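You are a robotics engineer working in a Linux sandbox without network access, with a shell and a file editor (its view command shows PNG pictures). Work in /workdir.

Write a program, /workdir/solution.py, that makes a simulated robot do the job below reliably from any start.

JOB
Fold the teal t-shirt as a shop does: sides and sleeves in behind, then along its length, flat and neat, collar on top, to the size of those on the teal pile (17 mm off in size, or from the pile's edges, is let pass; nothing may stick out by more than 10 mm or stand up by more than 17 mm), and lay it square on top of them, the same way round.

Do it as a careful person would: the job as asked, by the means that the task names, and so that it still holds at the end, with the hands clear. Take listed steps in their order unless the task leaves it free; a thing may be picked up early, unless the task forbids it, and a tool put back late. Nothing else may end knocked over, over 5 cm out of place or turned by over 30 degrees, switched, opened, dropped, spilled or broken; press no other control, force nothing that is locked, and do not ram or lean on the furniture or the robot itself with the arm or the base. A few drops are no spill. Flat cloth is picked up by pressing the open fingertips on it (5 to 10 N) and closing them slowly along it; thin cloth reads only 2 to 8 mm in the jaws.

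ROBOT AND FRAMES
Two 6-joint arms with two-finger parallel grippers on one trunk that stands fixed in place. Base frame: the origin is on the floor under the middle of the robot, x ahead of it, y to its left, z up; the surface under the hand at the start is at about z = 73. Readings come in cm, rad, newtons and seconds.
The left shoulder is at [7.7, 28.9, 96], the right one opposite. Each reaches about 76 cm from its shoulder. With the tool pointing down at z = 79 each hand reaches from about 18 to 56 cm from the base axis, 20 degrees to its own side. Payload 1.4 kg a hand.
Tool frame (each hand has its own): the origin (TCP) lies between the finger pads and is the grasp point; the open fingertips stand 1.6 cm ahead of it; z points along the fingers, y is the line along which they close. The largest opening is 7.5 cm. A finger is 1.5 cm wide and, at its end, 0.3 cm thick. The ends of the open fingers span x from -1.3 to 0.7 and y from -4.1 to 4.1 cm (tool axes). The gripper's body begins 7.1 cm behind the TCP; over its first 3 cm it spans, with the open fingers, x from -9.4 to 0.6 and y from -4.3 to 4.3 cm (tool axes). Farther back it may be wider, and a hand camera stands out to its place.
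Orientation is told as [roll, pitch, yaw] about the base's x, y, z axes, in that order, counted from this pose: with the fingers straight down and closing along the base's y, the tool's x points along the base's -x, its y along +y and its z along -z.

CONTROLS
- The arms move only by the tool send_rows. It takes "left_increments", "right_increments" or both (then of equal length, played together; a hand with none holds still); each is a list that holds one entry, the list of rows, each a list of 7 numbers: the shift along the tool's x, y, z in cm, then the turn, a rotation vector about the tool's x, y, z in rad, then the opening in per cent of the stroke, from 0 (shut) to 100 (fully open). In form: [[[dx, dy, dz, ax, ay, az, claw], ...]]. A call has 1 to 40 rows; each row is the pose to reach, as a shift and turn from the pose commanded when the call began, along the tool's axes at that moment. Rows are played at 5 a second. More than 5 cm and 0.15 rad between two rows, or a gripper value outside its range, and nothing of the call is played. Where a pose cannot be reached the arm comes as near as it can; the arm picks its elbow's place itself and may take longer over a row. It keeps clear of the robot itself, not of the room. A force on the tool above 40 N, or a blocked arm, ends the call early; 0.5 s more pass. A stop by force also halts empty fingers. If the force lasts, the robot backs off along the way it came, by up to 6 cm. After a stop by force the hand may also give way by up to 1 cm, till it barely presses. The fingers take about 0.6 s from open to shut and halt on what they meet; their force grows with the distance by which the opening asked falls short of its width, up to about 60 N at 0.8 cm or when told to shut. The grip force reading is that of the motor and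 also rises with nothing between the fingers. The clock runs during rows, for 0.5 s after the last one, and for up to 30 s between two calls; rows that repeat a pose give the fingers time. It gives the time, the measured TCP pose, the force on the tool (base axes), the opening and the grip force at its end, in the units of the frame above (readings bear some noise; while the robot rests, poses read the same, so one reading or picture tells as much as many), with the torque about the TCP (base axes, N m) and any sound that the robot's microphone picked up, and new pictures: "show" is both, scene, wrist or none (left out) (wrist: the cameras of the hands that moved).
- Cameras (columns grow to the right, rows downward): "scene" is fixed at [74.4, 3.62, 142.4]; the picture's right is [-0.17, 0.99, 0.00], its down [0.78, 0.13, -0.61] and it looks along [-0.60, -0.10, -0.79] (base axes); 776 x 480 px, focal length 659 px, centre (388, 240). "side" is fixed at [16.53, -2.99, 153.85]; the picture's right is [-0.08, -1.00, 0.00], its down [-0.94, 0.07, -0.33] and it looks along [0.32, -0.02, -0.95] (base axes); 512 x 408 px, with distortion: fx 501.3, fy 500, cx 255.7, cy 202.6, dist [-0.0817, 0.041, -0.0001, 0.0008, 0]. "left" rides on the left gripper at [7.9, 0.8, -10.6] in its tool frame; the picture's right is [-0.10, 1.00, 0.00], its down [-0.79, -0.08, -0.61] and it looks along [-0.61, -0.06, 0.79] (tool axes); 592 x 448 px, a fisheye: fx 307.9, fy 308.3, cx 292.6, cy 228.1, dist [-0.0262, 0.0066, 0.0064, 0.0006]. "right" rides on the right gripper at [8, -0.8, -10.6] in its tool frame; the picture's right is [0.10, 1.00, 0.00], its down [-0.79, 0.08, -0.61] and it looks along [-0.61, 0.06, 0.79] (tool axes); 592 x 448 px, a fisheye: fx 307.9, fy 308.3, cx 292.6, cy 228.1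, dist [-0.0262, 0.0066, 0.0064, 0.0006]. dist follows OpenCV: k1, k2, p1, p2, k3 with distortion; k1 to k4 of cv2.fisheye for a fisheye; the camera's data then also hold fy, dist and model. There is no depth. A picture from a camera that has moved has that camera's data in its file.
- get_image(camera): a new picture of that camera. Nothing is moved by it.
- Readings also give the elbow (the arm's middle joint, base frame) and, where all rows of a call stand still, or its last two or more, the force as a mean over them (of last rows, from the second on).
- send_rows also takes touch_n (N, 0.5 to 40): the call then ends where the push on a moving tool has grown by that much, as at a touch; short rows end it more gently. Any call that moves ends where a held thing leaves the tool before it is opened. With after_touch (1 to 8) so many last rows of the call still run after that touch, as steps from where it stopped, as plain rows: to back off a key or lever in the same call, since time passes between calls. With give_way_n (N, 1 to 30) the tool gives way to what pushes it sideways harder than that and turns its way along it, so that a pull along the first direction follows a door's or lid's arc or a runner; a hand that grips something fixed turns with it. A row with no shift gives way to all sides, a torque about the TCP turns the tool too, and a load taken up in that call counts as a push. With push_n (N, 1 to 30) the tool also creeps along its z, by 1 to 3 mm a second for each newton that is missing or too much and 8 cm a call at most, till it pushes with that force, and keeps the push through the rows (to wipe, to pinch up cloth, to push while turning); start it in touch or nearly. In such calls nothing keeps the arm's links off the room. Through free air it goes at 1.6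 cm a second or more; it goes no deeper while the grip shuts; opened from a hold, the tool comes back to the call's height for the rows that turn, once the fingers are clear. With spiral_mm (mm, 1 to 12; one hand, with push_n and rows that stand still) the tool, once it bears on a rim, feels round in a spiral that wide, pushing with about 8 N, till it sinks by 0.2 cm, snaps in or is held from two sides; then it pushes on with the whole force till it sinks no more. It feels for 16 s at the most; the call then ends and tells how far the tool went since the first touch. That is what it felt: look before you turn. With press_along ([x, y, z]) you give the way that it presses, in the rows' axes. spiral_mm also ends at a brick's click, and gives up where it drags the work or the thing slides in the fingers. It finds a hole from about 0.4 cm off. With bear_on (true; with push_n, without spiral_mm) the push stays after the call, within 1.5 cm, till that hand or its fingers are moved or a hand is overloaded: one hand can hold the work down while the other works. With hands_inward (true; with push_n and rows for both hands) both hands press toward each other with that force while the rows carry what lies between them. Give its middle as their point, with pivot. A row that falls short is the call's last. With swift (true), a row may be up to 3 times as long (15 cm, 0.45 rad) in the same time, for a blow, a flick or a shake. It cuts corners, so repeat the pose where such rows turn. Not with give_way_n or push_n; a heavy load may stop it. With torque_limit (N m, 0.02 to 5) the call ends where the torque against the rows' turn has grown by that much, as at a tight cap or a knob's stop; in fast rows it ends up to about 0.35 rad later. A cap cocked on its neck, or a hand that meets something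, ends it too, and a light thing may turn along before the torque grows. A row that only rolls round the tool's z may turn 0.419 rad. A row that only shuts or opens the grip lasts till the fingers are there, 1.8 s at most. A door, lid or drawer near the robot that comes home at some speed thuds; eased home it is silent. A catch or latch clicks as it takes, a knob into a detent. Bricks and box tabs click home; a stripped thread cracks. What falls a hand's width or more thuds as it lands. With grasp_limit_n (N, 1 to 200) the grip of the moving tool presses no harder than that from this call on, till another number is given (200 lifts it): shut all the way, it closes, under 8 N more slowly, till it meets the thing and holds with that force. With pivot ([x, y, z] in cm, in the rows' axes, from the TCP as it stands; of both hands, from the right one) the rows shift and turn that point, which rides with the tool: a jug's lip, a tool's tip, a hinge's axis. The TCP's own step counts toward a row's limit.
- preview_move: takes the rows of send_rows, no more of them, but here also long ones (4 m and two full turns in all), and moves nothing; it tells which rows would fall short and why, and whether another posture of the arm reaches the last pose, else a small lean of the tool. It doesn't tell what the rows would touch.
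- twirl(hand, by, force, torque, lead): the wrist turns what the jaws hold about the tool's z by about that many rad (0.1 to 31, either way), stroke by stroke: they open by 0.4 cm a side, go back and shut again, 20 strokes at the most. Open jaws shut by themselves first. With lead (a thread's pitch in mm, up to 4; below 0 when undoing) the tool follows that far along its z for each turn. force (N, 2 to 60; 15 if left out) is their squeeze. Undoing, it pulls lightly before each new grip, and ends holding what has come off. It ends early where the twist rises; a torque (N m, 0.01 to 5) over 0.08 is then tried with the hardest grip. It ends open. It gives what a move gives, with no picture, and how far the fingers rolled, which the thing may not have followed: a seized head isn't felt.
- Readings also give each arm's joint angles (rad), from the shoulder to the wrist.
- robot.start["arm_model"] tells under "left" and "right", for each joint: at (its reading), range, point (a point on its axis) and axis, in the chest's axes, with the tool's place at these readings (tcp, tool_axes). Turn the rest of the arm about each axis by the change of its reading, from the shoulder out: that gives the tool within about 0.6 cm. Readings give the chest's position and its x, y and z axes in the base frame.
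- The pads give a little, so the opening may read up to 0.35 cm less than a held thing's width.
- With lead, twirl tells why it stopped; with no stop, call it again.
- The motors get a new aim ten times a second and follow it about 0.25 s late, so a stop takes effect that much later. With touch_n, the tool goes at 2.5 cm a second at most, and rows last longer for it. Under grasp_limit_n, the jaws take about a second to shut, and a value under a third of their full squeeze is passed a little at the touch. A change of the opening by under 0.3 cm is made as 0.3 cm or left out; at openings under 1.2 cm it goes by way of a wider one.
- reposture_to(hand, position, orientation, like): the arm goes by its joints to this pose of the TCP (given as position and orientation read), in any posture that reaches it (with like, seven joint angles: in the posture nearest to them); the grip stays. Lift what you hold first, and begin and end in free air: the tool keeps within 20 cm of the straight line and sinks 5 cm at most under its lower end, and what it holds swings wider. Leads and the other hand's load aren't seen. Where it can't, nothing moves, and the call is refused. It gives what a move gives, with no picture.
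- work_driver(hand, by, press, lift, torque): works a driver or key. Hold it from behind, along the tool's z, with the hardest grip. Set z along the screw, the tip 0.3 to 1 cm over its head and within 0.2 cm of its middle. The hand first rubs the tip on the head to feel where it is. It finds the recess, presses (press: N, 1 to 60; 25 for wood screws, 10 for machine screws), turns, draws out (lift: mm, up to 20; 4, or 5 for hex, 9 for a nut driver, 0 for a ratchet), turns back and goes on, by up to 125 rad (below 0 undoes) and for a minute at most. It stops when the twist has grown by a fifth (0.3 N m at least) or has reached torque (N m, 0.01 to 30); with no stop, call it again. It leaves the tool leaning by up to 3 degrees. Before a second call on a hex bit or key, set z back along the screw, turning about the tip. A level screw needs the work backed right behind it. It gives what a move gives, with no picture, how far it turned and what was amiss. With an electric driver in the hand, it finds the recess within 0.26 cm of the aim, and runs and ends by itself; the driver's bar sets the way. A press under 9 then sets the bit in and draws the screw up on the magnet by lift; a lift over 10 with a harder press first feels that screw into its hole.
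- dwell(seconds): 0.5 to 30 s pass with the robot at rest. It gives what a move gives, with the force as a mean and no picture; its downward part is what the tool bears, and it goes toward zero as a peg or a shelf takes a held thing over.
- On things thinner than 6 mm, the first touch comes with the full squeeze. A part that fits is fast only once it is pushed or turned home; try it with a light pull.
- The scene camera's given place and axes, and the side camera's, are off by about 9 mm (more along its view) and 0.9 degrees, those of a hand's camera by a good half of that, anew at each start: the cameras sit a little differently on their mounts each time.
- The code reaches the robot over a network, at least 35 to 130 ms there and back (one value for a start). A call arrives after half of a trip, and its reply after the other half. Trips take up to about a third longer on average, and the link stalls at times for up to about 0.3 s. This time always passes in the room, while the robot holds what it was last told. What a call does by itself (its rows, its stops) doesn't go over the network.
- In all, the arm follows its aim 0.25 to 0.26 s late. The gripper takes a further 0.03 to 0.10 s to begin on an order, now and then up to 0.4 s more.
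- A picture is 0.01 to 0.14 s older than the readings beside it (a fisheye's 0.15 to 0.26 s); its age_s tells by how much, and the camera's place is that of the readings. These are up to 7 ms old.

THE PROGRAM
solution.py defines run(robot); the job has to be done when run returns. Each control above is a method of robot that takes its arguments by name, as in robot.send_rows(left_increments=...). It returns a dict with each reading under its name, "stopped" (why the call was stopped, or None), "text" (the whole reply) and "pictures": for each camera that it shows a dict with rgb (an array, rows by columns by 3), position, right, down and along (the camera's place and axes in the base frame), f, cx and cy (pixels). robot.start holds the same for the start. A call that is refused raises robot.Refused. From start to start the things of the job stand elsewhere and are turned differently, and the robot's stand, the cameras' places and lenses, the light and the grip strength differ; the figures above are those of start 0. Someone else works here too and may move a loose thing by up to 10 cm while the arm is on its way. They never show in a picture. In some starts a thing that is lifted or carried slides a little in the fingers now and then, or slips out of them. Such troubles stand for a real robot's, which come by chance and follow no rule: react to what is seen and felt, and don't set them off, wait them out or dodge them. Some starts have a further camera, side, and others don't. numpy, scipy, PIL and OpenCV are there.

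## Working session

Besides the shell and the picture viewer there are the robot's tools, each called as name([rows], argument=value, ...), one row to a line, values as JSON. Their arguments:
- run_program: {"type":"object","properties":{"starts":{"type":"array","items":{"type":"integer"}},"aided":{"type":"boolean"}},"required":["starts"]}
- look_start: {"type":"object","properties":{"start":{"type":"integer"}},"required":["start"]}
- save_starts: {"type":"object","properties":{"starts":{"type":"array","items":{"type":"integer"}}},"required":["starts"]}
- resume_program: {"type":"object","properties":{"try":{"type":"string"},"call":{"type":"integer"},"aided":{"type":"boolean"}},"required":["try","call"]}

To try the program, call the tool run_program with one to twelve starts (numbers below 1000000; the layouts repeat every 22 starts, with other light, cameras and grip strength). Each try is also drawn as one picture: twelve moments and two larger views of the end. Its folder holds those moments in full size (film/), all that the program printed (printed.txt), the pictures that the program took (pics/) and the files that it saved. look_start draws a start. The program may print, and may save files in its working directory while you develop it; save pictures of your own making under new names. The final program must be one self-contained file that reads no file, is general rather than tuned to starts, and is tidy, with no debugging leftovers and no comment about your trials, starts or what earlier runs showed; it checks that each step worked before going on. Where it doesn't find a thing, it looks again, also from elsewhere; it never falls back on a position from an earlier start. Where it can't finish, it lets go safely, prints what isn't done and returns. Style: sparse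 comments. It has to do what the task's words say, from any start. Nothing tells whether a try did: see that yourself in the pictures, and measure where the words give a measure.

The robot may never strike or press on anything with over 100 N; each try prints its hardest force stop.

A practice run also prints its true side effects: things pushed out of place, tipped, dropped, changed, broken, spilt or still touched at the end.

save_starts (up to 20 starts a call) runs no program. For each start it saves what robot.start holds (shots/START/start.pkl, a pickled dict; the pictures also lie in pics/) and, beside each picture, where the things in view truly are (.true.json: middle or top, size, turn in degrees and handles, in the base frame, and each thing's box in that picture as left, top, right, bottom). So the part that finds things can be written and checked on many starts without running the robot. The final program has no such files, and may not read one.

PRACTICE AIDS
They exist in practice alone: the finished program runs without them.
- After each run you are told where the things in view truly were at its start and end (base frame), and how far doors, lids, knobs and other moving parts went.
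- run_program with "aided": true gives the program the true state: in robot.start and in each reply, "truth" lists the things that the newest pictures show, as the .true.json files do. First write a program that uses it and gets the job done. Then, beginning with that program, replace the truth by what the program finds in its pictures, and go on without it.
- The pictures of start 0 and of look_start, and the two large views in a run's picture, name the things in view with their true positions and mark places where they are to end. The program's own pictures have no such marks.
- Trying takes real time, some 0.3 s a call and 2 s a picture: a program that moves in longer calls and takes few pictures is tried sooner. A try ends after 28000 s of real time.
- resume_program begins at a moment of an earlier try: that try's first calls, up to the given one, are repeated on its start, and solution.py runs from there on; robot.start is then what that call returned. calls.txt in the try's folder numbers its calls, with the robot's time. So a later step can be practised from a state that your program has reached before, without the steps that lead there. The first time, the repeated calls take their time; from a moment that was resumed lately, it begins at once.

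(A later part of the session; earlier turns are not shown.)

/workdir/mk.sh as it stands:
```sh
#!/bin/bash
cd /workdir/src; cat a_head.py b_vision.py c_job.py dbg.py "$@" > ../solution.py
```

```bash
cd /workdir; cat src/b_vision.py
```

```text
def pixels(picture, points):
    """Where points given in a fisheye camera's own axes lie in its picture."""
    x, y, z = np.moveaxis(points, -1, 0)
    r = np.hypot(x, y) + 1e-9
    angle = np.minimum(np.arctan2(r, z), 1.5)
    scale = angle * np.polyval(np.r_[picture['dist'][3::-1], 1], angle ** 2) / r
    return np.stack([picture['cx'] + picture['f'] * x * scale, picture['cy'] + picture['fy'] * y * scale], -1)


def peak(score):
    """Column, row and height of the highest inner point of an array, between the cells."""
    row, col = np.add(np.unravel_index(score[1:-1, 1:-1].argmax(), np.subtract(score.shape, 2)), 1)

    def between(a, b, c):
        return np.clip((a - c) / (2 * (a - 2 * b + c) - 1e-9), -1, 1)

    return (col + between(*score[row, col - 1:col + 2]), row + between(*score[row - 1:row + 2, col]),
            score[row, col])


def fingertip(rgb, near, side, reach=26):
    corners = np.array([(-2, 1.5), (0, 0), (2.5, 0.5), (6.5, 16), (8, 50), (-33, 50), (-26, 38)])
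    wedge = np.zeros((256, 240), np.uint8)
    cv2.fillPoly(wedge, [((corners * [side, 1] + [30.5, 14.5]) * 4 - 0.5).round().astype(np.int32)], 255)
    wedge = cv2.resize(wedge, (60, 64), interpolation=cv2.INTER_AREA).astype(np.float32)
    wedge = cv2.GaussianBlur(wedge, (0, 0), 0.8)[4:44, 8:52]
    x, y = near.round().astype(int)
    dark = -np.log(rgb[y - 10 - reach:y + 30 + reach, x - 22 - reach:x + 22 + reach, 1].astype(np.float32) + 8)
    col, row, score = peak(cv2.matchTemplate(dark, wedge, cv2.TM_CCOEFF_NORMED))
    return np.array([x + col - reach, y + row - reach]) if score > 0.7 else None


class View:
    """A hand camera's picture, sorted by colour, with the pose of the hand that took it."""

    def __init__(self, picture, arm):
        self.picture, self.arm, self.q = picture, arm, arm.q.copy()
        self.tip, self.R = arm.pose()
        self.lens, self.moved, self.agreement = arm.lens, np.zeros(6), 0.
        red, green, blue = np.moveaxis(cv2.GaussianBlur(picture['rgb'].astype(np.float32), (0, 0), 0.8) + 3, -1, 0)
        tint, cool = np.log(green / red), np.log(blue / green)
        top = ground((20, 76), (-46, 66), TABLE, 0.7)
        t, c, g = (self.on(image, top) for image in (tint, cool, green))
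        top = (t - c > 0.1) & (c < -0.06) & (c > -0.45) & (t > -0.2) & (t < 0.25) & (g > 35)
        t, c, g = (np.median(x[top]) for x in (t, c, g)) if top.any() else (0.05, -0.2, 120)
        self.tint, cool, self.red = tint - t, cool - c, np.log(red)
        self.teal = (self.tint > 0.19) & (cool > 0.03) & (green > 18)
        self.table = (np.abs(self.tint) < 0.1) & (np.abs(cool) < 0.085) & (green > 22)
        self.lit = self.table & (green > 0.4 * g)
        self.print = (self.tint < 0.19) & (cool > 0.06) & (red > 0.7 * g)

    @property
    def eye(self):
        return self.tip + self.R @ self.lens

    def project(self, points):
        return pixels(self.picture, (points - self.eye) @ self.R @ self.arm.lens_axes)

    def sample(self, image, at, order=1):
        return map_coordinates(image.astype(np.float32), [at[..., 1], at[..., 0]], order=order, cval=0)

    def on(self, image, points):
        return self.sample(image, self.project(points))

    def move(self, step):
        self.tip, self.R, self.moved = self.tip + step[:3], mat(step[3:]) @ self.R, self.moved + step


class Shape:
    """Corners in a frame, each free to give a little, and the points between them that a camera can see."""

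    def __init__(self, frame, nominal, give, mix):
        self.frame, self.nominal, self.give, self.mix = frame, nominal, give, mix
        self.offset = np.zeros_like(nominal)

    @property
    def corners(self):
        return self.nominal + self.offset

    def move(self, step):
        self.frame = Frame(self.frame.o + [step[0], step[1], 0], self.frame.yaw + step[2])
        self.offset = self.offset + step[3:].reshape(2, -1).T

    def fit(self, views, reaches, doubt=(0.4, 1.5)):
        """Adjust the shape and the hands' poses (in doubt by so many cm and degrees) to what the views show."""
        size = 3 + self.offset.size
        spread = np.r_[10., 10., 0.3, self.give.T.ravel(), np.tile(np.repeat([doubt[0], rad(doubt[1])], 3), len(views))]
        for reach in reaches:
            matches = [self.match(view, reach) for view in views]
            for _ in range(3):
                normal = np.diag(spread ** -2.)
                pull = np.concatenate([np.zeros(3), self.offset.T.ravel()] + [v.moved for v in views]) / spread ** 2
                for i, (view, (index, seen, across)) in enumerate(zip(views, matches)):
                    points = self.points(view)[index]
                    miss, *nudged = (((view.project(points + d) - seen) * across).sum(1)
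                                     for d in np.vstack([np.zeros(3), 0.01 * np.eye(3)]))
                    slope = (np.stack(nudged, 1) - miss[:, None]) / 0.01
                    J = np.zeros((len(index), len(spread)))
                    J[:, :size] = np.c_[slope[:, :2], np.cross(points - self.frame.o, slope)[:, 2],
                                        (slope @ self.frame.u)[:, None] * self.mix[index],
                                        (slope @ self.frame.v)[:, None] * self.mix[index]]
                    J[:, size + 6 * i:size + 6 * i + 6] = -np.c_[slope, np.cross(points - view.tip, slope)]
                    weight = 1 / ((reach / 6 + 0.3) ** 2 + 0.06 ** 2 * (slope ** 2).sum(1) + miss ** 2)
                    normal += J.T @ (weight[:, None] * J)
                    pull += J.T @ (weight * miss)
                step = -np.linalg.solve(normal, pull)
                self.move(step[:size])
                for view, part in zip(views, step[size:].reshape(-1, 6)):
                    view.move(part)
        for view in views:
            view.agreement = self.agreement(view)
        return self


class Outline(Shape):
    """The shirt's outline at one of the STAGES."""

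    def __init__(self, stage, frame):
        left, right = STAGES[stage]
        table = np.array(left + [(u, -v, *rest) for u, v, *rest in right[-2:0:-1]])
        self.stage, count, mix, self.side = stage, len(table), [], []
        for i in range(count):
            parts = max(1, round(np.linalg.norm(table[(i + 1) % count, :2] - table[i, :2])))
            for k in (np.arange(parts) + 0.5) / parts:
                mix.append((1 - k) * np.eye(count)[i] + k * np.eye(count)[(i + 1) % count])
                self.side.append(i)
        super().__init__(frame, table[:, :2], table[:, 2:4], np.array(mix))
        self.radius = (self.mix @ table[:, 4])[:, None]
        self.used = np.ones(len(mix), bool)

    def normals(self):
        along = (np.roll(self.corners, -1, 0) - self.corners)[self.side]
        along /= np.linalg.norm(along, axis=1)[:, None]
        return np.outer(along[:, 0], self.frame.v) - np.outer(along[:, 1], self.frame.u)

    def points(self, view):
        """Where the lines of sight graze the rounded edge."""
        out = self.normals()
        core = self.frame(*(self.mix @ self.corners).T) + self.radius * (UP - out)
        across, down = ((core - view.eye) * out).sum(1)[:, None], (core - view.eye)[:, 2:]
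        return core + self.radius * (across * UP - down * out) / np.hypot(across, down)

    def across(self, view):
        points, out = self.points(view), self.normals()
        at = view.project(points)
        along = view.project(points + 0.1 * np.cross(out, UP)) - at
        across = np.c_[along[:, 1], -along[:, 0]] / (np.linalg.norm(along, axis=1)[:, None] + 1e-9)
        return at, across * np.sign(((view.project(points + 0.1 * out) - at) * across).sum(1))[:, None]

    def match(self, view, reach):
        """The nearest steps from teal to table, across the outline."""
        at, across = self.across(view)
        s = np.arange(-reach - 4., reach + 5.)
        line = at[:, None] + s[None, :, None] * across[:, None]
        tint, teal, table = view.sample(view.tint, line), *(view.sample(m, line, 0) > 0 for m in (view.teal, view.table))
        edge = teal[:, 1:-7] & teal[:, 2:-6] & teal[:, 4:-4] & ~teal[:, 5:-3] & table[:, 7:-1] & table[:, 8:]
        index = np.flatnonzero(edge.any(1) & self.used)
        k = np.where(edge[index], np.abs(s[4:-4]), np.inf).argmin(1) + 4
        near = tint[index[:, None], k[:, None] + np.arange(-3, 5)]
        inside, outside = near[:, :2].mean(1)[:, None], near[:, 6:].mean(1)[:, None]
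        offset = s[k] - 1.5 + np.clip((near[:, 2:6] - outside) / (inside - outside + 1e-6), 0, 1).sum(1)
        return index, at[index] + offset[:, None] * across[index], across[index]

    def agreement(self, view):
        """The share of the outline in sight that lies on an edge."""
        at, across = self.across(view)
        clear = self.used.copy()
        for s in (-12, -6, 6, 12):
            clear &= view.sample(view.teal | view.lit, at + s * across, 0) > 0
        return clear[self.match(view, 6)[0]].sum() / (clear.sum() + 3)

    def edge(self, u, sign):
        """How far to one side the outline lies at u, below the sleeves."""
        corners = self.corners[(self.nominal[:, 1] * sign > 9) & (self.nominal[:, 1] * sign < 17)]
        corners = corners[corners[:, 0].argsort()]
        return sign * np.interp(u, *corners.T)

    def axis(self, near, far):
        """The frame midway between the sides, from u = near to far."""
        u = np.linspace(near, far, 7)
        slope, v = np.polyfit(u, (self.edge(u, 1) - self.edge(u, -1)) / 2, 1)
        return Frame(self.frame(0, v), self.frame.yaw + np.arctan(slope))

    def end(self, frame, v):
        """Where the near end lies along a frame, at v."""
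        corners = frame.local(self.frame(*self.corners[self.nominal[:, 0] == self.nominal[0, 0]].T))
        corners = corners[corners[:, 1].argsort()]
        return np.interp(v, corners[:, 1], corners[:, 0])

    def neck(self):
        return self.frame(*self.offset[self.nominal[:, 0] >= NECK].mean(0) + [NECK, 0])

    def near(self, u, v):
        """How far the outline has given next to a point."""
        return (self.mix @ self.offset)[np.linalg.norm(self.mix @ self.nominal - [u, v], axis=1).argmin()]


class Print(Shape):
    """The dots on a folded shirt."""

    def __init__(self, frame, give=0.03):
        super().__init__(frame, DOTS, np.full(DOTS.shape, give), np.eye(len(DOTS)))

    def points(self, view):
        return self.frame(*self.corners.T, -DOT_DEPTHS)

    def match(self, view, reach, cell=0.1):
        half = round(1.25 * DOT_RADIUS / cell)
        r = np.hypot(*np.mgrid[-half:half + 1, -half:half + 1]) * cell
        disc = cv2.GaussianBlur((r < DOT_RADIUS).astype(np.float32), (0, 0), 1.5)
        span = half + round(min(1.6, 0.4 + reach / 10) / cell)
        v, u = np.meshgrid(*[np.arange(-span, span + 1) * cell] * 2)
        index, seen = [], []
        for i, dot in enumerate(self.points(view)):
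            patch = Frame(dot, self.frame.yaw)
            at = view.project(patch(u, v))
            col, row, score = peak(cv2.matchTemplate(view.sample(view.red, at), disc, cv2.TM_CCOEFF_NORMED))
            around = np.s_[round(row):round(row) + 2 * half + 1, round(col):round(col) + 2 * half + 1]
            if score > 0.7 and view.sample(view.teal | view.print, at[around]).mean() > 0.85:
                index += [i, i]
                seen += [view.project(patch((row + half - span) * cell, (col + half - span) * cell))] * 2
        return np.array(index, int), np.reshape(seen, (-1, 2)), np.tile(np.eye(2), (len(index) // 2, 1))

    def agreement(self, view):
        return len(self.match(view, 2)[0]) / DOTS.size


def polygon(corners, yaw, half, cell):
    """A mask with x down and y across whose middle cell is the origin of the corners."""
    mask = np.zeros((2 * half + 1, 2 * half + 1), np.uint8)
    at = Frame(np.zeros(3), yaw)(*np.transpose(corners))[:, 1::-1] / cell + half
    cv2.fillPoly(mask, [(at * 16).round().astype(np.int32)], 255, cv2.LINE_AA, 4)
    return mask.astype(np.float32) / 255


def ground(xs, ys, z, cell):
    x, y = np.meshgrid(np.arange(*xs, cell), np.arange(*ys, cell), indexing='ij')
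    return np.dstack([x, y, np.full(x.shape, z)])


def cloth_map(views, grid, pile):
    """1 where the views show teal and -1 where they show the table, leaving out the pile."""
    teal, table = (sum(v.on(getattr(v, name), grid) for v in views) for name in ('teal', 'lit'))
    apart = (np.abs(pile.local(grid)) > [HALF_LENGTH + 3, HALF_WIDTH + 3]).any(-1)
    return ((teal - table) / np.maximum(teal + table, 1) * apart).astype(np.float32)


def find_shirt(views, pile):
    """The stage and place that cover most teal and least table."""
    grid = ground((5, 95), (-55, 60), TABLE + 0.5, 1.)
    cloth, best = cloth_map(views, grid, pile), (200, None)
    for stage in STAGES:
        corners = Outline(stage, None).nominal - [MIDDLE, 0]
        for yaw in rad(np.arange(-48, 49, 3)):
            score = cv2.filter2D(cloth, -1, polygon(corners, yaw, 31, 1.), borderType=cv2.BORDER_CONSTANT)
            at = np.unravel_index(score.argmax(), score.shape)
            if score[at] > best[0]:
                best = score[at], stage, Frame(Frame(grid[at], yaw)(-MIDDLE, 0, -0.5), yaw)
    return best[1] and Outline(*best[1:])


def misfit(shirt, views, pile):
    """The area of cloth outside the outline and of bare table inside it."""
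    local = ground((-12, 58), (-35, 35), 0., 0.5)
    cloth = cloth_map(views, shirt.frame(local[..., 0], local[..., 1], 0.5), pile)
    inside = polygon(shirt.corners - [23, 0], 0., 70, 0.5)[:-1, :-1] > 0.5
    outside, inside = (~binary_dilation(m, iterations=4) for m in (inside, ~inside))
    return 0.25 * ((cloth[outside] > 0.9).sum() + (cloth[inside] < -0.9).sum())


def find_print(view, height):
    """The best place for a folded shirt with its collar away from the robot, if the view shows one."""
    cell = 0.5
    grid = ground((5, 85), (0, 90), TABLE + height - DOT_DEPTHS.mean(), cell)
    teal, table, dots = (view.on(m, grid) for m in (view.teal, view.table, view.print))
    ring = DOT_RADIUS * np.array([(np.cos(a), np.sin(a)) for a in np.arange(12) * np.pi / 6])
    box = np.array([(1, 1), (1, -1), (-1, -1), (-1, 1)]) * [HALF_LENGTH - 1, HALF_WIDTH - 1]
    best = (1.0, None)
    for yaw in rad(np.arange(-60, 61, 3)):
        spots = sum(polygon(dot + ring, yaw, 30, cell) for dot in DOTS)
        plain = polygon(box, yaw, 30, cell) - spots
        score = sum(cv2.filter2D(image, -1, mask / mask.sum(), borderType=cv2.BORDER_CONSTANT)
                    for image, mask in ((dots - teal, spots), (teal - table - dots, plain)))
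        at = np.unravel_index(score.argmax(), score.shape)
        if score[at] > best[0]:
            best = score[at], Frame(grid[at] + DOT_DEPTHS.mean() * UP, yaw)
    return best[1]
```

```bash
cd /workdir; cat src/c_job.py
```

```text
WORK = Frame((27.3, 0, TABLE), 0.)
GRIP = 8
TUNE = dict(end_sleeve=1.2, end_hem=1.2, short=2.6, w=7.4, out=1.0, F=8, drift=0., a=12., t1=20, t2=45, dip=2., e=-1.2, c=0., z2=2.2)


class Job:
    def __init__(self, robot):
        self.hands = Hands(robot)
        self.home_errors = None
        self.views = []
        self.pile = None

    def go_home(self):
        ways = {}
        for h in HANDS:
            arm = self.hands[h]
            if self.home_errors:
                arm.errors = self.home_errors[h]
            tip = arm.goal.tip
            ways[h] = [Step(tip + 4 * UP - 3 * arm.outward(tip))] * int(tip[2] < TABLE + 15)
            ways[h].append(Step(np.array([35, SIGN[h] * 22, TABLE + 26]), tool(0, (-rad(4), 0)), 0.))
        return self.hands.go(ways, 4.5, 0.14, rest=2, look=True)

    def find_pile(self):
        arm = self.hands['left']
        for x, y in ((30, 42), (40, 32), (30, 54), (44, 52), (26, 32)):
            tip = np.array([x, y, TABLE + 26])
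            R = arm.leaning(tip, lambda t: tool(0, -rad(t) * arm.outward(tip)), 3)
            view, = self.hands.go({'left': [Step(tip, R, 0.)]}, 4.5, rest=2, look=True)
            frame = find_print(view, PILE_HEIGHT)
            if frame:
                Print(frame).fit([view], (8, 4, 2))
                self.pile = frame
                return
        raise Impasse('the teal pile was not found')

    def find_shirt(self):
        for _ in range(2):
            self.views = self.go_home()
            shirt = find_shirt(self.views, self.pile)
            if shirt:
                first = self.home_errors is None
                shirt.fit(self.views, (40, 30, 15, 8, 4, 3), (0.4, 3.) if first else (0.2, 0.7))
                if first:
                    for view in self.views:
                        view.arm.adopt(view)
                        view.moved = np.zeros(6)
                    self.home_errors = {h: self.hands[h].errors for h in HANDS}
                shirt.misfit = misfit(shirt, self.views, self.pile)
                return shirt
        raise Impasse('the shirt was not found')

    def aim(self, shirt, views):
        """Refine the outline and the hands' poses by close views."""
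        shirt.fit(self.views + views, (30, 15, 8, 4, 3), (0.3, 1.2))
        if min(view.agreement for view in views) < 0.5:
            raise Setback('the shirt is not where it was')
        for view in views:
            view.arm.adopt(view)

    def drag(self, shirt):
        """Pull the flat shirt toward the work place by whichever edge leads."""
        S = shirt.frame
        low = {v: max(5, (28.2 - S(0, v)[0]) / S.u[0]) for v in (-13.5, 13.5)}
        edges = {'collar': (0, (35, 17), (35, -17), (5, 5)), 'hem': (180, (3, 12), (3, -12), (10, 10)),
                 'right': (-90, (low[-13.5], -13.5), (30, -19), (35, 12)),
                 'left': (90, (30, 19), (low[13.5], 13.5), (12, 35))}
        pulls = {name: np.array([[np.cos(a), np.sin(a), ((u - MIDDLE) * np.sin(a) - v * np.cos(a)) / GYRATION]
                                 for u, v in spots for a in rad([way - 40, way + 40])]).T
                 for name, (way, *spots, _) in edges.items()}
        plans = []
        for names in [(n,) for n in edges] + [(a, b) for a in ('collar', 'hem', 'right') for b in ('right', 'left')
                                              if a != b]:
            A = np.hstack([pulls[n] for n in names])
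            x, left_over = nnls(np.vstack([A, np.full(A.shape[1], 0.06)]), np.r_[S.twist_to(WORK), 0])
            twist = A[:, :4] @ x[:4]
            if np.linalg.norm(twist) > 0.5:
                plans.append((left_over + 0.7 * len(names), names[0], twist))
        _, name, twist = min(plans, key=lambda plan: plan[0])
        T, spots, rolls = S.slid(twist), dict(zip(HANDS, edges[name][1:3])), dict(zip(HANDS, edges[name][3]))
        count = int(max(np.linalg.norm(S(*spot) - T(*spot)) for spot in spots.values()) / 1.3) + 2
        above, slide = {}, {}
        for h, spot in spots.items():
            arm = self.hands[h]
            R0, R1 = (arm.leaning(p, lambda t: tool(0, [0, SIGN[h] * rad(rolls[h]), 0] - rad(t) * arm.outward(p)))
                      for p in (S(*spot), T(*spot)))
            z = clearance(R0, 0.6) + 0.2
            above[h] = [Step(np.array([32, SIGN[h] * 12, TABLE + 12]), R0, 0.6)] * (rolls[h] > 30)
            above[h] += [Step(S(*spot, 7), R0, 0.6), Step(S(*spot, z + 1.8))]
            slide[h] = [Step(S(*spot, z + dz), R0, 0.6) for dz in (1.2, 0.6, 0)]
            taut = 0.3 * unit(T(*spot) - T(*spots[OTHER[h]]))
            for k in np.arange(count + 1) / count:
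                R = blend(R0, R1, k)
                slide[h].append(Step(S.slid(k * twist)(*spot, clearance(R, 0.6) + 0.2) + k * taut, R, 0.6, 3))
        self.hands.go(above, 4)
        self.hands.play(slide)

    def pinch(self, spots, gap, push, depth=0., drift=0.):
        """Press the open fingertips on the cloth, close them along it and lift a little.

        spots gives for each hand the middle of the jaws, the direction into the cloth and the hand's posture.
        """
        def at(h, opening, inward, z=0.):
            middle, into, R = spots[h]
            return middle + inward * gap / 2 * into + (clearance(R, opening) + depth + z) * UP

        self.hands.go({h: [Step(at(h, gap, 0, 1.2), spots[h][2]), Step(at(h, gap, 0)), Step(push=push)]
                       for h in spots}, 0.6, grasp_limit_n=GRIP)
        ks = np.linspace(0, 1, int(gap / 0.5) + 1)[1:]
        self.hands.play({h: [Step(at(h, gap * (1 - k), drift * k), spots[h][2], gap * (1 - k), push) for k in ks]
                         for h in spots}, grasp_limit_n=GRIP)
        self.hands.go({h: [Step(at(h, 0, 1, 1))] for h in spots}, 0.8, holding=True)

    def fold_side(self, shirt, own):
        """One hand takes the cuff, the other the corner of the hem, and both lay the side over the back."""
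        other, g, gap = OTHER[own], SIGN[own], 4.5
        nominal = {own: np.array([32.3, g * 24.7]), other: np.array([3., g * 16.65])}

        def jaws(h):
            return shirt.frame(*nominal[h] + shirt.near(*nominal[h]) + [0, g * (0.7 - gap / 2)])

        S = shirt.frame
        R = {own: self.hands[own].leaning(jaws(own), lambda t: S.tool(-t, g), 18),
             other: self.hands[other].leaning(jaws(other), lambda t: S.tool(0, g, -8 * g) @ mat([0, -rad(t), 0]),
                                              0, 15, 1)}
        self.aim(shirt, self.hands.go({
            own: [Step(jaws(own) + 6 * UP, R[own], gap), Step(jaws(own) + 2.7 * UP)],
            other: [Step(S(5, -g * 6, 14), S.tool(0, -g * 20), gap),
                    Step(jaws(other) - 3 * g * S.v + 5 * UP, S.tool(0, -g * 15)),
                    Step(jaws(other) + 2.7 * UP, R[other])]}, 4, rest=2, look=True))
        S = shirt.frame
        self.pinch({h: (jaws(h), -g * S.v, R[h]) for h in HANDS}, gap, 7)
        paths = {}
        for h, (u, v) in nominal.items():
            begin = g * S.local(self.hands[h].goal.tip)[1]
            end = 2 * HALF_WIDTH - (g * v + 0.7 - gap) + TUNE['end_sleeve' if h == own else 'end_hem']
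            radius = (begin - end) / 2
            if h == own:
                R1 = self.hands[h].leaning(S(u, g * end, 2), lambda t: S.tool(
                    -min(t, 36), g * max(0, t - 36) + g * min(t, 36) * 0.3, -g * 12), 0, 66)
                height, land, turned = 0.55 * radius, 1.8 if shirt.stage == 'flat' else 2.3, 2.6
            else:
                R1, height, land, turned = S.tool(0, -g * 45), 2.5, 1.8, 1.3
            paths[h] = [Step(S(u, g * (end + radius * (1 + np.cos(a))),
                               1.2 + (land - 1.2) * a / np.pi + height * np.sin(a)), blend(R[h], R1, a / turned), 0.)
                        for a in np.pi * np.arange(1, 17) / 16]
        self.hands.play(paths, holding=True)
        self.hands.go({h: [Step(gap=1.6), Step(), Step(path[-1].tip - 2.5 * g * S.v + 0.8 * UP),
                           Step(path[-1].tip - 3.5 * g * S.v + 3 * UP)] for h, path in paths.items()}, 1.5)

    def fold_length(self, shirt):
        """Lift the hem with both hands, draw the strip nearer and lay the hem down short of the neck."""
        gap, v, slide, top = 4.5, 6.5, 5.4, 17.
        S = shirt.axis(0, 42)

        def posture(h, back):
            return mat(-rad(back) * S.v) @ S.tool(0, SIGN[h] * 30, -SIGN[h] * 90)

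        def jaws(h):
            return S(shirt.end(S, SIGN[h] * v) + gap / 2, SIGN[h] * v)

        self.aim(shirt, self.hands.go({h: [Step(jaws(h) + 3 * SIGN[h] * S.v + 9 * UP, posture(h, 6), gap),
                                           Step(jaws(h) + 4 * UP)] for h in HANDS}, 4, rest=2, look=True))
        S = shirt.axis(0, 42)
        S = Frame(S(S.local(shirt.neck())[0] - NECK, 0), S.yaw)
        self.pinch({h: (jaws(h), S.u, posture(h, 6)) for h in HANDS}, gap, 7, 0.2)
        begin = np.mean([S.local(jaws(h))[0] for h in HANDS]) + gap / 2
        end, crease = NECK - TUNE['short'] - 1.45 - (gap - 1.3) - slide, 22 - slide
        way = curve([(begin, 1.5, 0), (gap - 2, 6, 0), (gap - 3.5, 11, 0.1), (gap - 1, 15, 0.2), (crease, top, 0.5),
                     ((crease + end) / 2 + 1, 0.65 * top + 1, 0.8), (end, 3.5, 1)], 26)
        last = {h: self.hands[h].leaning(S(end, SIGN[h] * v, 3.5), lambda t: posture(h, t), -9, spare=0.5)
                for h in HANDS}
        paths = {h: [Step(S(u, SIGN[h] * (v + 0.7 * min(1, 2.5 * k)), z), blend(posture(h, 6), last[h], k), 0.)
                     for u, z, k in way] for h in HANDS}
        views = self.hands.play({h: path[:15] + path[14:15] for h, path in paths.items()}, look=True, holding=True)

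        expected = shirt.neck() - slide * S.u
        shirt.frame = Frame(shirt.frame.o - slide * S.u, shirt.frame.yaw)
        shirt.used = (shirt.mix @ shirt.nominal)[:, 0] > 28
        shirt.fit(views, (40, 25, 12, 6, 3), (0.3, 1.2))
        off = np.zeros(3)
        if min(view.agreement for view in views) > 0.5:
            off = np.clip((shirt.neck() - expected) @ S.u, -3, 3) * S.u
        self.hands.play({h: [step._replace(tip=step.tip + min(1, i / 7) * off) for i, step in enumerate(path[15:], 1)]
                         for h, path in paths.items()}, holding=True)
        self.hands.go({h: [Step(gap=2.), Step(), Step(S(end + 1.5, SIGN[h] * (v + 2), 5) + off),
                           Step(S(end + 1, SIGN[h] * (v + 4), 8) + off, posture(h, 15))] for h in HANDS}, 1.5)

    def survey(self):
        """Measure the pile from above, with the hand turned as it will lay the shirt down."""
        arm, P = self.hands['left'], self.pile
        views = []
        for u, v, z in ((2, 0, 21), (-4, -3, 12), (-5, 0, 5)):
            tip = P(u, v, z)
            R = arm.leaning(tip, lambda t: P.tool(-t, 0, 90), 0, 66)
            views += self.hands.go({'left': [Step(tip, R, 0.)]}, 4, 0.14, rest=2, look=True)
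        frame = find_print(views[0], PILE_HEIGHT)
        dots = frame and Print(frame).fit(views, (12, 8, 4, 2), (0.3, 2.))
        if not dots or min(view.agreement for view in views) < 0.5:
            raise Setback('the pile is not where it was')
        arm.adopt(views[-1])
        self.pile, self.pile_errors = dots.frame, arm.errors
        self.hands.go({'left': [Step(arm.goal.tip + 10 * UP)]}, 4)

    def take_packet(self, shirt):
        arm, gap = self.hands['left'], TUNE['w']
        S = shirt.axis(CREASE, 42)

        def jaws():
            return S(shirt.end(S, 0) - TUNE['out'] + gap / 2, 0)

        R = arm.leaning(jaws(), lambda t: S.tool(0, t, -90))
        views = self.hands.go({'left': [Step(jaws() + 10 * UP, R, gap), Step(jaws() + 5.5 * UP)],
                               'right': [Step(np.array([30, -36, TABLE + 22]))]}, 4, rest=2, look=True)
        self.aim(shirt, views[:1])
        S = shirt.axis(CREASE, 42)
        self.pinch({'left': (jaws(), S.u, R)}, gap, TUNE['F'], 0.3, TUNE['drift'])
        self.hands.go({'left': [Step(jaws() + 3 * S.u + 12 * UP, S.tool(-10, 10, -90)),
                                Step(jaws() + 3 * S.v + 23 * UP, S.tool(-20, 10, -90)),
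                                Step(np.array([36, 18, TABLE + 28]), tool(rad(-70)))]}, 2, holding=True)

    def lay(self):
        """Turn the hanging packet round and lay it on the pile from the far edge toward the robot."""
        arm, P = self.hands['left'], self.pile
        depth = TUNE['w'] - TUNE['out']
        hang, far, near = 2 * HALF_LENGTH - depth + 1.5, TUNE['a'], depth - HALF_LENGTH + TUNE['e']
        arm.errors = self.pile_errors
        R0 = arm.leaning(P(far, 0, hang + 2), lambda t: P.tool(-t, 0, 90), TUNE['t1'], 66)
        R1 = P.tool(-np.clip((P(near, 0)[0] - 25) * 4, -12, TUNE['t2']), 0, 90)
        self.hands.go({'left': [Step(np.array([36, 24, TABLE + 28]), tool(rad(20))),
                                Step(np.array([38, 30, TABLE + 28]), tool(P.yaw + rad(90))),
                                Step(P(far, TUNE['c'], hang + 4), R0)]}, 2, rest=3, look=True, holding=True)
        way = curve([(far, hang + 4, 0), (far - 1, hang - TUNE['dip'], 0), (far - 8, 0.62 * hang, 0.4),
                     (near + 2, 5, 0.9), (near, TUNE['z2'], 1)], 22)
        self.hands.play({'left': [Step(P(u, TUNE['c'], z), blend(R0, R1, k), 0.) for u, z, k in way]}, holding=True)
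        self.hands.go({'left': [Step(gap=3.5), Step(), Step(arm.goal.tip + UP - (depth + 1) * R1[:, 2])]}, 1.5)

    def inspect(self):
        arm, P = self.hands['left'], self.pile
        self.hands.go({'left': [Step(arm.goal.tip + 8 * UP + 2 * P.u)]}, 4)
        for u, v, z in ((0, 3, 23), (-7, 0, 15), (6, 0, 14)):
            tip = P(u, v, z)
            R = arm.leaning(tip, lambda t: P.tool(-t, 0, 90), 0, 66)
            self.hands.go({'left': [Step(tip, R, 0.)]}, 4, 0.14, rest=2, look=True)

    def recover(self):
        self.hands.go({h: [Step(gap=2.5), Step(), Step(self.hands[h].goal.tip + 4 * UP)] for h in HANDS}, 1.5)

    def step(self):
        shirt = self.find_shirt()
        if shirt.stage == 'flat':
            off = shirt.frame.o - WORK.o
            if abs(off[0]) > 1.8 or abs(off[1]) > 2 or abs(shirt.frame.yaw) > rad(3):
                self.drag(shirt)
            else:
                self.fold_side(shirt, 'left')
        elif shirt.stage == 'half':
            self.fold_side(shirt, 'right')
        elif shirt.stage == 'strip':
            self.fold_length(shirt)
        else:
            self.survey()
            self.take_packet(self.find_shirt())
            self.lay()
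            self.inspect()
            return True

    def do(self):
        self.find_pile()
        setbacks = 0
        for _ in range(14):
            try:
                if self.step():
                    return
            except Setback as setback:
                setbacks += 1
                self.recover()
                if setbacks > 3:
                    raise Impasse(setback)
        raise Impasse('the shirt does not take the folds')


def run(robot):
    job = Job(robot)
    try:
        job.do()
    except (Impasse, Setback, robot.Refused) as trouble:
        print('Not done:', trouble)
```

```bash
cd /workdir; cat src/dbg.py src/x2.py; cat dev/off.py dev/pp.py; cat dev/mock2.py
```

```text
# ---- development hooks ----
import os, sys, time, pickle, traceback, copy
np.set_printoptions(precision=2, suppress=True, linewidth=200)
START = int(os.getcwd().split('start')[-1].split('_')[0]) if 'start' in os.getcwd() else 0
DBG = dict(n=0, t0=time.time(), last=None, job=None, truth={})
def log(*a):
    with open('log.txt', 'a') as f: print(*a, file=f)
def _truth(name='teal t-shirt'): return DBG['truth'].get(name)
def _caller():
    f = sys._getframe(2)
    while f and f.f_code.co_name in ('send', 'play', 'go', '_send', '_fit', '<dictcomp>', '<listcomp>'): f = f.f_back
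    return f.f_code.co_name
def _note(r):
    for t in sorted(r.get('truth') or [], key=lambda t: t['centre'][2]):
        if t['name'] == 'teal t-shirt' or t['centre'][2] > 75.5: DBG['truth'][t['name']] = t
_send0 = Hands.send
def _send(self, paths, options):
    if options.get('show') and DBG.get('both'): options = dict(options, show='both')
    r = _send0(self, paths, options); DBG['n'] += 1; DBG['last'] = r; tag = _caller(); _note(r)
    log(f"#{DBG['n']} {tag} t={r['t']:.1f} real={time.time()-DBG['t0']:.0f} {r['stopped'] or ''}", ' '.join(l[:10] + l[55:] for l in r['text'].split('\n') if 'out of reach' in l))
    for h in paths:
        A = self[h]; p, R = A.pose()
        log('   ', h[0], p, 'err', p - A.goal.tip, np.degrees(vec(R @ A.goal.R.T)).round(1), 'F', r[h + '_contact_force'], 'w', r[h + '_width'], 'g', r[h + '_grip_force'])
    for t in r.get('truth') or []:
        if t['name'] == 'teal t-shirt' and r.get('pictures'): log('    T', t.get('own_corners'), t.get('neck'), 'top', t.get('top_z'))
    J = DBG['job']
    if r.get('pictures') and J:
        pickle.dump(dict(r=dict(r), arms={h: {**A.__dict__, 'goal': tuple(A.goal)} for h, A in self.arms.items()}, tag=tag, hands=list(paths),
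                         home=J.home_errors, pile=J.pile and (J.pile.o, J.pile.yaw), pile_errors=getattr(J, 'pile_errors', None), truth=DBG['truth']), open(f"c{DBG['n']:03d}.pkl", 'wb'))
    return r
Hands.send = _send
_fit0 = Shape.fit
def _fit(self, views, *a):
    t0 = time.process_time(); _fit0(self, views, *a); F = self.frame
    log('  FIT', _caller(), getattr(self, 'stage', 'print'), F.o, np.degrees(F.yaw).round(1), f'cpu {time.process_time()-t0:.2f}')
    for v in views: log('      view', v.moved[:3], np.degrees(v.moved[3:]).round(1), 'agree', round(v.agreement, 2))
    if isinstance(self, Outline):
        log('      du', self.offset[:, 0].round(1)); log('      dv', self.offset[:, 1].round(1)); t = _truth()
        if t: log('      neck err', (self.neck() - t['neck'])[:2], 'corners', [F.local(np.array(c)).round(1).tolist() for c in t['own_corners']])
    else:
        t = _truth('folded teal t-shirt')
        if t: log('      pile true in fit', F.local(np.array(t['centre'])), round((t['yaw'] + 90 - np.degrees(F.yaw) + 180) % 360 - 180, 1))
    return self
Shape.fit = _fit
_misfit0 = misfit
def misfit(*a):
    m = _misfit0(*a); log('      misfit', m); return m
def rel():
    t, p = _truth(), _truth('folded teal t-shirt')
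    if not (t and p): return
    Q = Frame((*p['centre'][:2], 77.2), rad(p['yaw'] + 90)); f = lambda x: ((np.array(x) - Q.o) @ np.c_[Q.u, Q.v, UP]).round(1).tolist()
    log('REL centre', f(t['centre']), 'corners', f(t['corners']), 'neck', f(t['neck']), 'hem', f(t['own_corners'][:2]), 'top', round(t['top_z'] - 77.2, 1))
_rec0 = Job.recover
def _rec(self): log('SETBACK', repr(sys.exc_info()[1])); _rec0(self)
Job.recover = _rec
_init0 = Job.__init__
def _init(self, robot): _init0(self, robot); DBG['job'] = self; _note(robot.start)
Job.__init__ = _init
def restore(robot, run, n):
    d = pickle.load(open(f'/workdir/runs/{run[:3]}_start{run[4:]}/c{int(n):03d}.pkl', 'rb')); J = Job.__new__(Job); H = J.hands = Hands.__new__(Hands); H.robot = robot; H.arms = {}
    for h in HANDS:
        A = H.arms[h] = Arm.__new__(Arm); A.__dict__.update(d['arms'][h]); A.goal = Step(*A.goal)
    J.home_errors, J.pile, J.pile_errors = d['home'], d['pile'] and Frame(*d['pile']), d['pile_errors']
    J.views = [View(d['r']['pictures'][h], H[h]) for h in d['hands']]; DBG.update(n=int(n), job=J, last=d['r'], truth=d['truth']); return J
_run0 = run
def run(robot):
    try: globals().get('experiment', _run0)(robot)
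    except Exception: log(traceback.format_exc()); print('error')


def flank(J):
    arm, P = J.hands['left'], J.pile
    J.hands.go({'left': [Step(P(-2, -12, 17), P.tool(-10, -10, 70)), Step(P(-2, -20, 1.5), P.tool(0, -40, 80), 7.5)]}, 4, rest=1, look=True)
    J.hands.go({'left': [Step(P(-2, -15, 14), P.tool(-10, -10, 70), 0.)]}, 4)
def experiment(robot):
    w, drift = [(7.4, 0), (6, 1), (7.4, 1), (6, 0)][START // 22 % 4]; TUNE.update(w=w, drift=drift); log(TUNE); DBG['both'] = True
    _run0(robot); rel()
import sys,os,pickle,re,glob; sys.path[:0]=['/workdir','/workdir/dev']
os.makedirs('/tmp/t10',exist_ok=True); os.chdir('/tmp/t10')
from solution import *
import solution as SOL
SOL.log=lambda *a: None
def runs(prefix):
    return [prefix[:3]+'_'+d.split('start')[1] for d in sorted(glob.glob(f'/workdir/runs/{prefix[:3]}_start{prefix[4:] or "*"}'),key=lambda d:int(d.split('start')[1]))]
def path(run): return f'/workdir/runs/{run[:3]}_start{run[4:]}'
def calls(run,tag=None):
    return [int(n) for n,t in re.findall(r'^#(\d+) (\S+)',open(path(run)+'/log.txt').read(),re.M) if tag in(None,t) and os.path.exists(path(run)+f'/c{int(n):03d}.pkl')]
def at(run,n): return restore(None,run,n)
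def true_pile():
    p=DBG['truth']['folded teal t-shirt']; return Frame((*p['centre'][:2],77.2),rad(p['yaw']+90))
def ortho(view,F,ur,vr,z=0,k=12):
    U,V=np.meshgrid(np.arange(ur[1],ur[0],-1/k),np.arange(vr[1],vr[0],-1/k),indexing='ij'); q=view.project(F(U,V,z)).astype(np.float32)
    im=cv2.remap(view.picture['rgb'],q[...,0],q[...,1],cv2.INTER_CUBIC)[...,::-1]
    return np.clip(im*(170/np.percentile(view.picture['rgb'],90)),0,255).astype(np.uint8).copy(), (lambda u,v:(int((vr[1]-v)*k),int((ur[1]-u)*k)))
def sheet(ims,cols,name='m.png'):
    ims=list(ims)+[ims[0]*0]*(-len(ims)%cols); cv2.imwrite('/workdir/dev/'+name,np.vstack([np.hstack(ims[i:i+cols]) for i in range(0,len(ims),cols)]))
import sys,pickle,cv2,numpy as np,glob,re
# pp.py cols width runs(013_43,...) tag[:nth]/cam,... [crop]
cols,w=int(sys.argv[1]),int(sys.argv[2]); ims=[]
for run in sys.argv[3].split(','):
  for d in sorted(glob.glob(f'/workdir/runs/{run[:3]}_start{run[4:] or "*"}'),key=lambda d:int(d.split('start')[1])):
    calls=re.findall(r'^#(\d+) (\S+)',open(d+'/log.txt').read(),re.M)
    for spec in sys.argv[4].split(','):
        spec,cams=spec.split('/'); tag,_,nth=spec.partition(':'); ns=[int(tag)] if tag.isdigit() else [int(n) for n,t in calls if t==tag and glob.glob(d+f'/c{int(n):03d}.pkl')]
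        for c in cams:
            c={'l':'left','r':'right','s':'scene','d':'side'}[c]
            try: n=ns[int(nth or -1)]; r=pickle.load(open(d+f'/c{n:03d}.pkl','rb')); i=r['r']['pictures'][c]['rgb'][...,::-1].copy()
            except Exception: ims.append(np.zeros((10,w,3),np.uint8)); continue
            i=np.clip(i*(160/np.percentile(i,90)),0,255).astype(np.uint8)
            if len(sys.argv)>5 and c in('left','right'): x0,y0,x1,y1=map(int,sys.argv[5].split(',')); i=i[y0:y1,x0:x1]
            i=cv2.resize(i,(w,int(w*i.shape[0]/i.shape[1])),interpolation=cv2.INTER_AREA if w<i.shape[1] else cv2.INTER_CUBIC)
            cv2.putText(i,f"{d.split('/')[-1].replace('start','')} #{n} {r['tag']} {c}",(4,14),0,0.45,(0,255,255),1); ims.append(i)
h=max(i.shape[0] for i in ims); out=np.zeros((h*((len(ims)+cols-1)//cols),w*cols,3),np.uint8)
for k,i in enumerate(ims): out[k//cols*h:k//cols*h+i.shape[0],k%cols*w:k%cols*w+w]=i
cv2.imwrite('/workdir/dev/m.png',out)
import sys,os,pickle,importlib,numpy as np
sys.path[:0]=['/workdir','/workdir/dev']
from cam import load,truth
import solution as S
import col
from g1 import C,BOX
class Mock:
    class Refused(Exception): pass
    def __init__(s,n):
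        s.start=load(n%22); t,p=truth(n%22); s.start['truth']=[t]+p; s.A={h:S.Arm(h,s.start) for h in S.HANDS}; s.r=dict(s.start); s.r.pop('truth'); s.r['text']=''
        oc=np.array(t['own_corners']); d=np.array(t['neck'])-oc[:2].mean(0); s.F=S.Frame((*oc[:2].mean(0)[:2],73),np.arctan2(d[1],d[0])); s.stage='flat'; s.P=S.Frame((*p[0]['centre'][:2],77.2),S.rad(p[0]['yaw']+90))
    def send_rows(s,swift=False,show=None,**k):
        L={h:[] for h in S.HANDS}; r=dict(s.r); r['stopped']=None; worst=0
        for h,A in s.A.items():
            if h+'_increments' not in k: continue
            rows=np.array(k[h+'_increments'][0]); assert len(rows)<=40 and rows[:,6].min()>=0 and rows[:,6].max()<=100
            full=np.vstack([np.zeros(7),rows]); m=3 if swift else 1
            assert np.linalg.norm(np.diff(full[:,:3],axis=0),axis=1).max()<=5*m
            assert max(np.linalg.norm(S.vec(S.mat(x[3:6]).T@S.mat(y[3:6]))) for x,y in zip(full,full[1:]))<=0.15*m
            p0,R0=A.chain(A.aim)[:2]; p0=p0-R0@S.TIP
            for x in rows:
                R=R0@S.mat(x[3:6]); A.aim=A.solve(p0+R0@x[:3]+R@S.TIP,R,A.aim)[0]; L[h].append(col.links(h,A.aim))
                d=A.aim-S.SAG-A.q; A.q=A.q+np.sign(d)*np.maximum(abs(d)-S.FRICTION,0)
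            p,R=A.chain(A.q)[:2]
            if p[2]<73.1: A.q=A.solve(np.r_[p[:2],73.1],R,A.q)[0]
            q=np.zeros(7); q[S.JOINTS]=A.q; r[h+'_joint angles']=list(q); r[h+'_width']=max(0.3,rows[-1,6]*0.075); n=len(rows)
        L={h:np.array(L[h] or [col.links(h,A.aim)]) for h,A in s.A.items()}; G=col.gap(L['left'],L['right'],C); S.log(f"gap {G.min():.1f} at {G.argmin()}/{len(G)} stand {min(col.stand(l,C,BOX).min() for l in L.values()):.1f}"+(' swift' if swift else ''))
        r['t']=r['t']+n*0.2+0.6; s.r=r; return r
if __name__=='__main__':
  for n in map(int,sys.argv[2:]):
    d=f'/tmp/mock/x_start{n}'; os.makedirs(d,exist_ok=True); os.chdir(d); importlib.reload(S)
    if os.path.exists('log.txt'): os.remove('log.txt')
    M=Mock(n)
    class V:
        def __init__(s,p,arm): s.arm=arm; s.agreement=1; s.moved=np.zeros(6)
    S.View=V; S.Shape.fit=lambda s,*a:s; S.misfit=lambda *a:0; S.Arm.adopt=lambda *a:None; S.pickle=type('p',(),dict(dump=lambda *a:None))
    S.find_shirt=lambda *a:S.Outline(M.stage,M.F); S.find_print=lambda *a:M.P
    slid=S.Frame.slid
    def wrap(name,after):
        f=getattr(S.Job,name)
        def g(s,*a): r=f(s,*a); after(); return r
        g.__code__=g.__code__.replace(co_name='go'); setattr(S.Job,name,g)
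    def sl(s,t): M.T=slid(s,t); return M.T
    S.Frame.slid=sl
    wrap('drag',lambda:setattr(M,'F',M.T)); wrap('fold_side',lambda:setattr(M,'stage',{'flat':'half','half':'strip'}[M.stage]))
    wrap('fold_length',lambda:(setattr(M,'stage','packet'),setattr(M,'F',S.Frame(M.F(-5.4,0),M.F.yaw))))
    rows0=S.Arm.rows
    def rows(s,path):
        q=s.q; w=0
        for st in path: q,e=s.solve(st.tip,st.R,q); w=max(w,e)
        if w>0.3: S.log(f'lean {np.degrees(w/3):.0f}')
        return rows0(s,path)
    S.Arm.rows=rows
    if hasattr(S,'mock_patch'): S.mock_patch(M)
    S.run(M); T=open('log.txt').read().split('\n'); g=''; out=[]; le=''
    for l in T:
        if l.startswith('gap'): g=l
        elif l.startswith('lean'): le+=' '+l
        elif l.startswith('#'):
            w=g.split()
            if sys.argv[1]=='v' or le or float(w[1])<1.5 or float(w[5])<1: out.append(l.split(' real')[0]+' '+g+le)
            le=''; last=l
        elif l and not l.startswith('    ') and not l.startswith('{') and not l.startswith('REL'): out.append(l)
    print('==',n,last.split(' real')[0]); print('\n'.join(out))
```

```bash
cd /workdir; ./mk.sh x2.py; (time python3 dev/mock2.py q $(seq 0 10) > /tmp/mock_a.txt 2>&1) & (python3 dev/mock2.py q $(seq 11 21) > /tmp/mock_b.txt 2>&1); wait; cat /tmp/mock_a.txt /tmp/mock_b.txt
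```

```text
== 0 #44 inspect t=123.2

== 1 #45 inspect t=128.0

== 2 #44 inspect t=125.4

== 3 #44 inspect t=125.4
#39 lay t=117.0 gap 48.9 at 17/22 stand 0.3
== 4 #45 inspect t=128.8
#14 pinch t=39.0 gap 2.1 at 0/7 stand 0.6
#15 pinch t=41.4 gap 4.2 at 0/9 stand 0.6
== 5 #44 inspect t=122.6

== 6 #45 inspect t=127.0

== 7 #45 inspect t=126.0

== 8 #44 inspect t=126.4

== 9 #44 inspect t=124.8
#39 lay t=116.4 gap 52.1 at 0/22 stand 0.2
== 10 #45 inspect t=126.4
#7 pinch t=19.4 gap 2.7 at 0/6 stand 0.6
#8 pinch t=21.8 gap 4.3 at 0/9 stand 0.6
== 11 #45 inspect t=127.6

== 12 #45 inspect t=128.4

== 13 #45 inspect t=127.4

== 14 #44 inspect t=125.8

== 15 #45 inspect t=126.8
#14 pinch t=38.4 gap 2.7 at 0/7 stand 0.9
#15 pinch t=40.8 gap 4.7 at 0/9 stand 0.9
== 16 #44 inspect t=123.6

== 17 #44 inspect t=124.4

== 18 #44 inspect t=121.8

== 19 #45 inspect t=128.8
#40 lay t=120.2 gap 52.3 at 0/22 stand 0.1
#41 lay t=122.6 gap 47.5 at 8/9 stand 0.6
== 20 #45 inspect t=126.8

== 21 #44 inspect t=123.0

real	0m38.887s
user	0m38.395s
sys	0m0.173s
```

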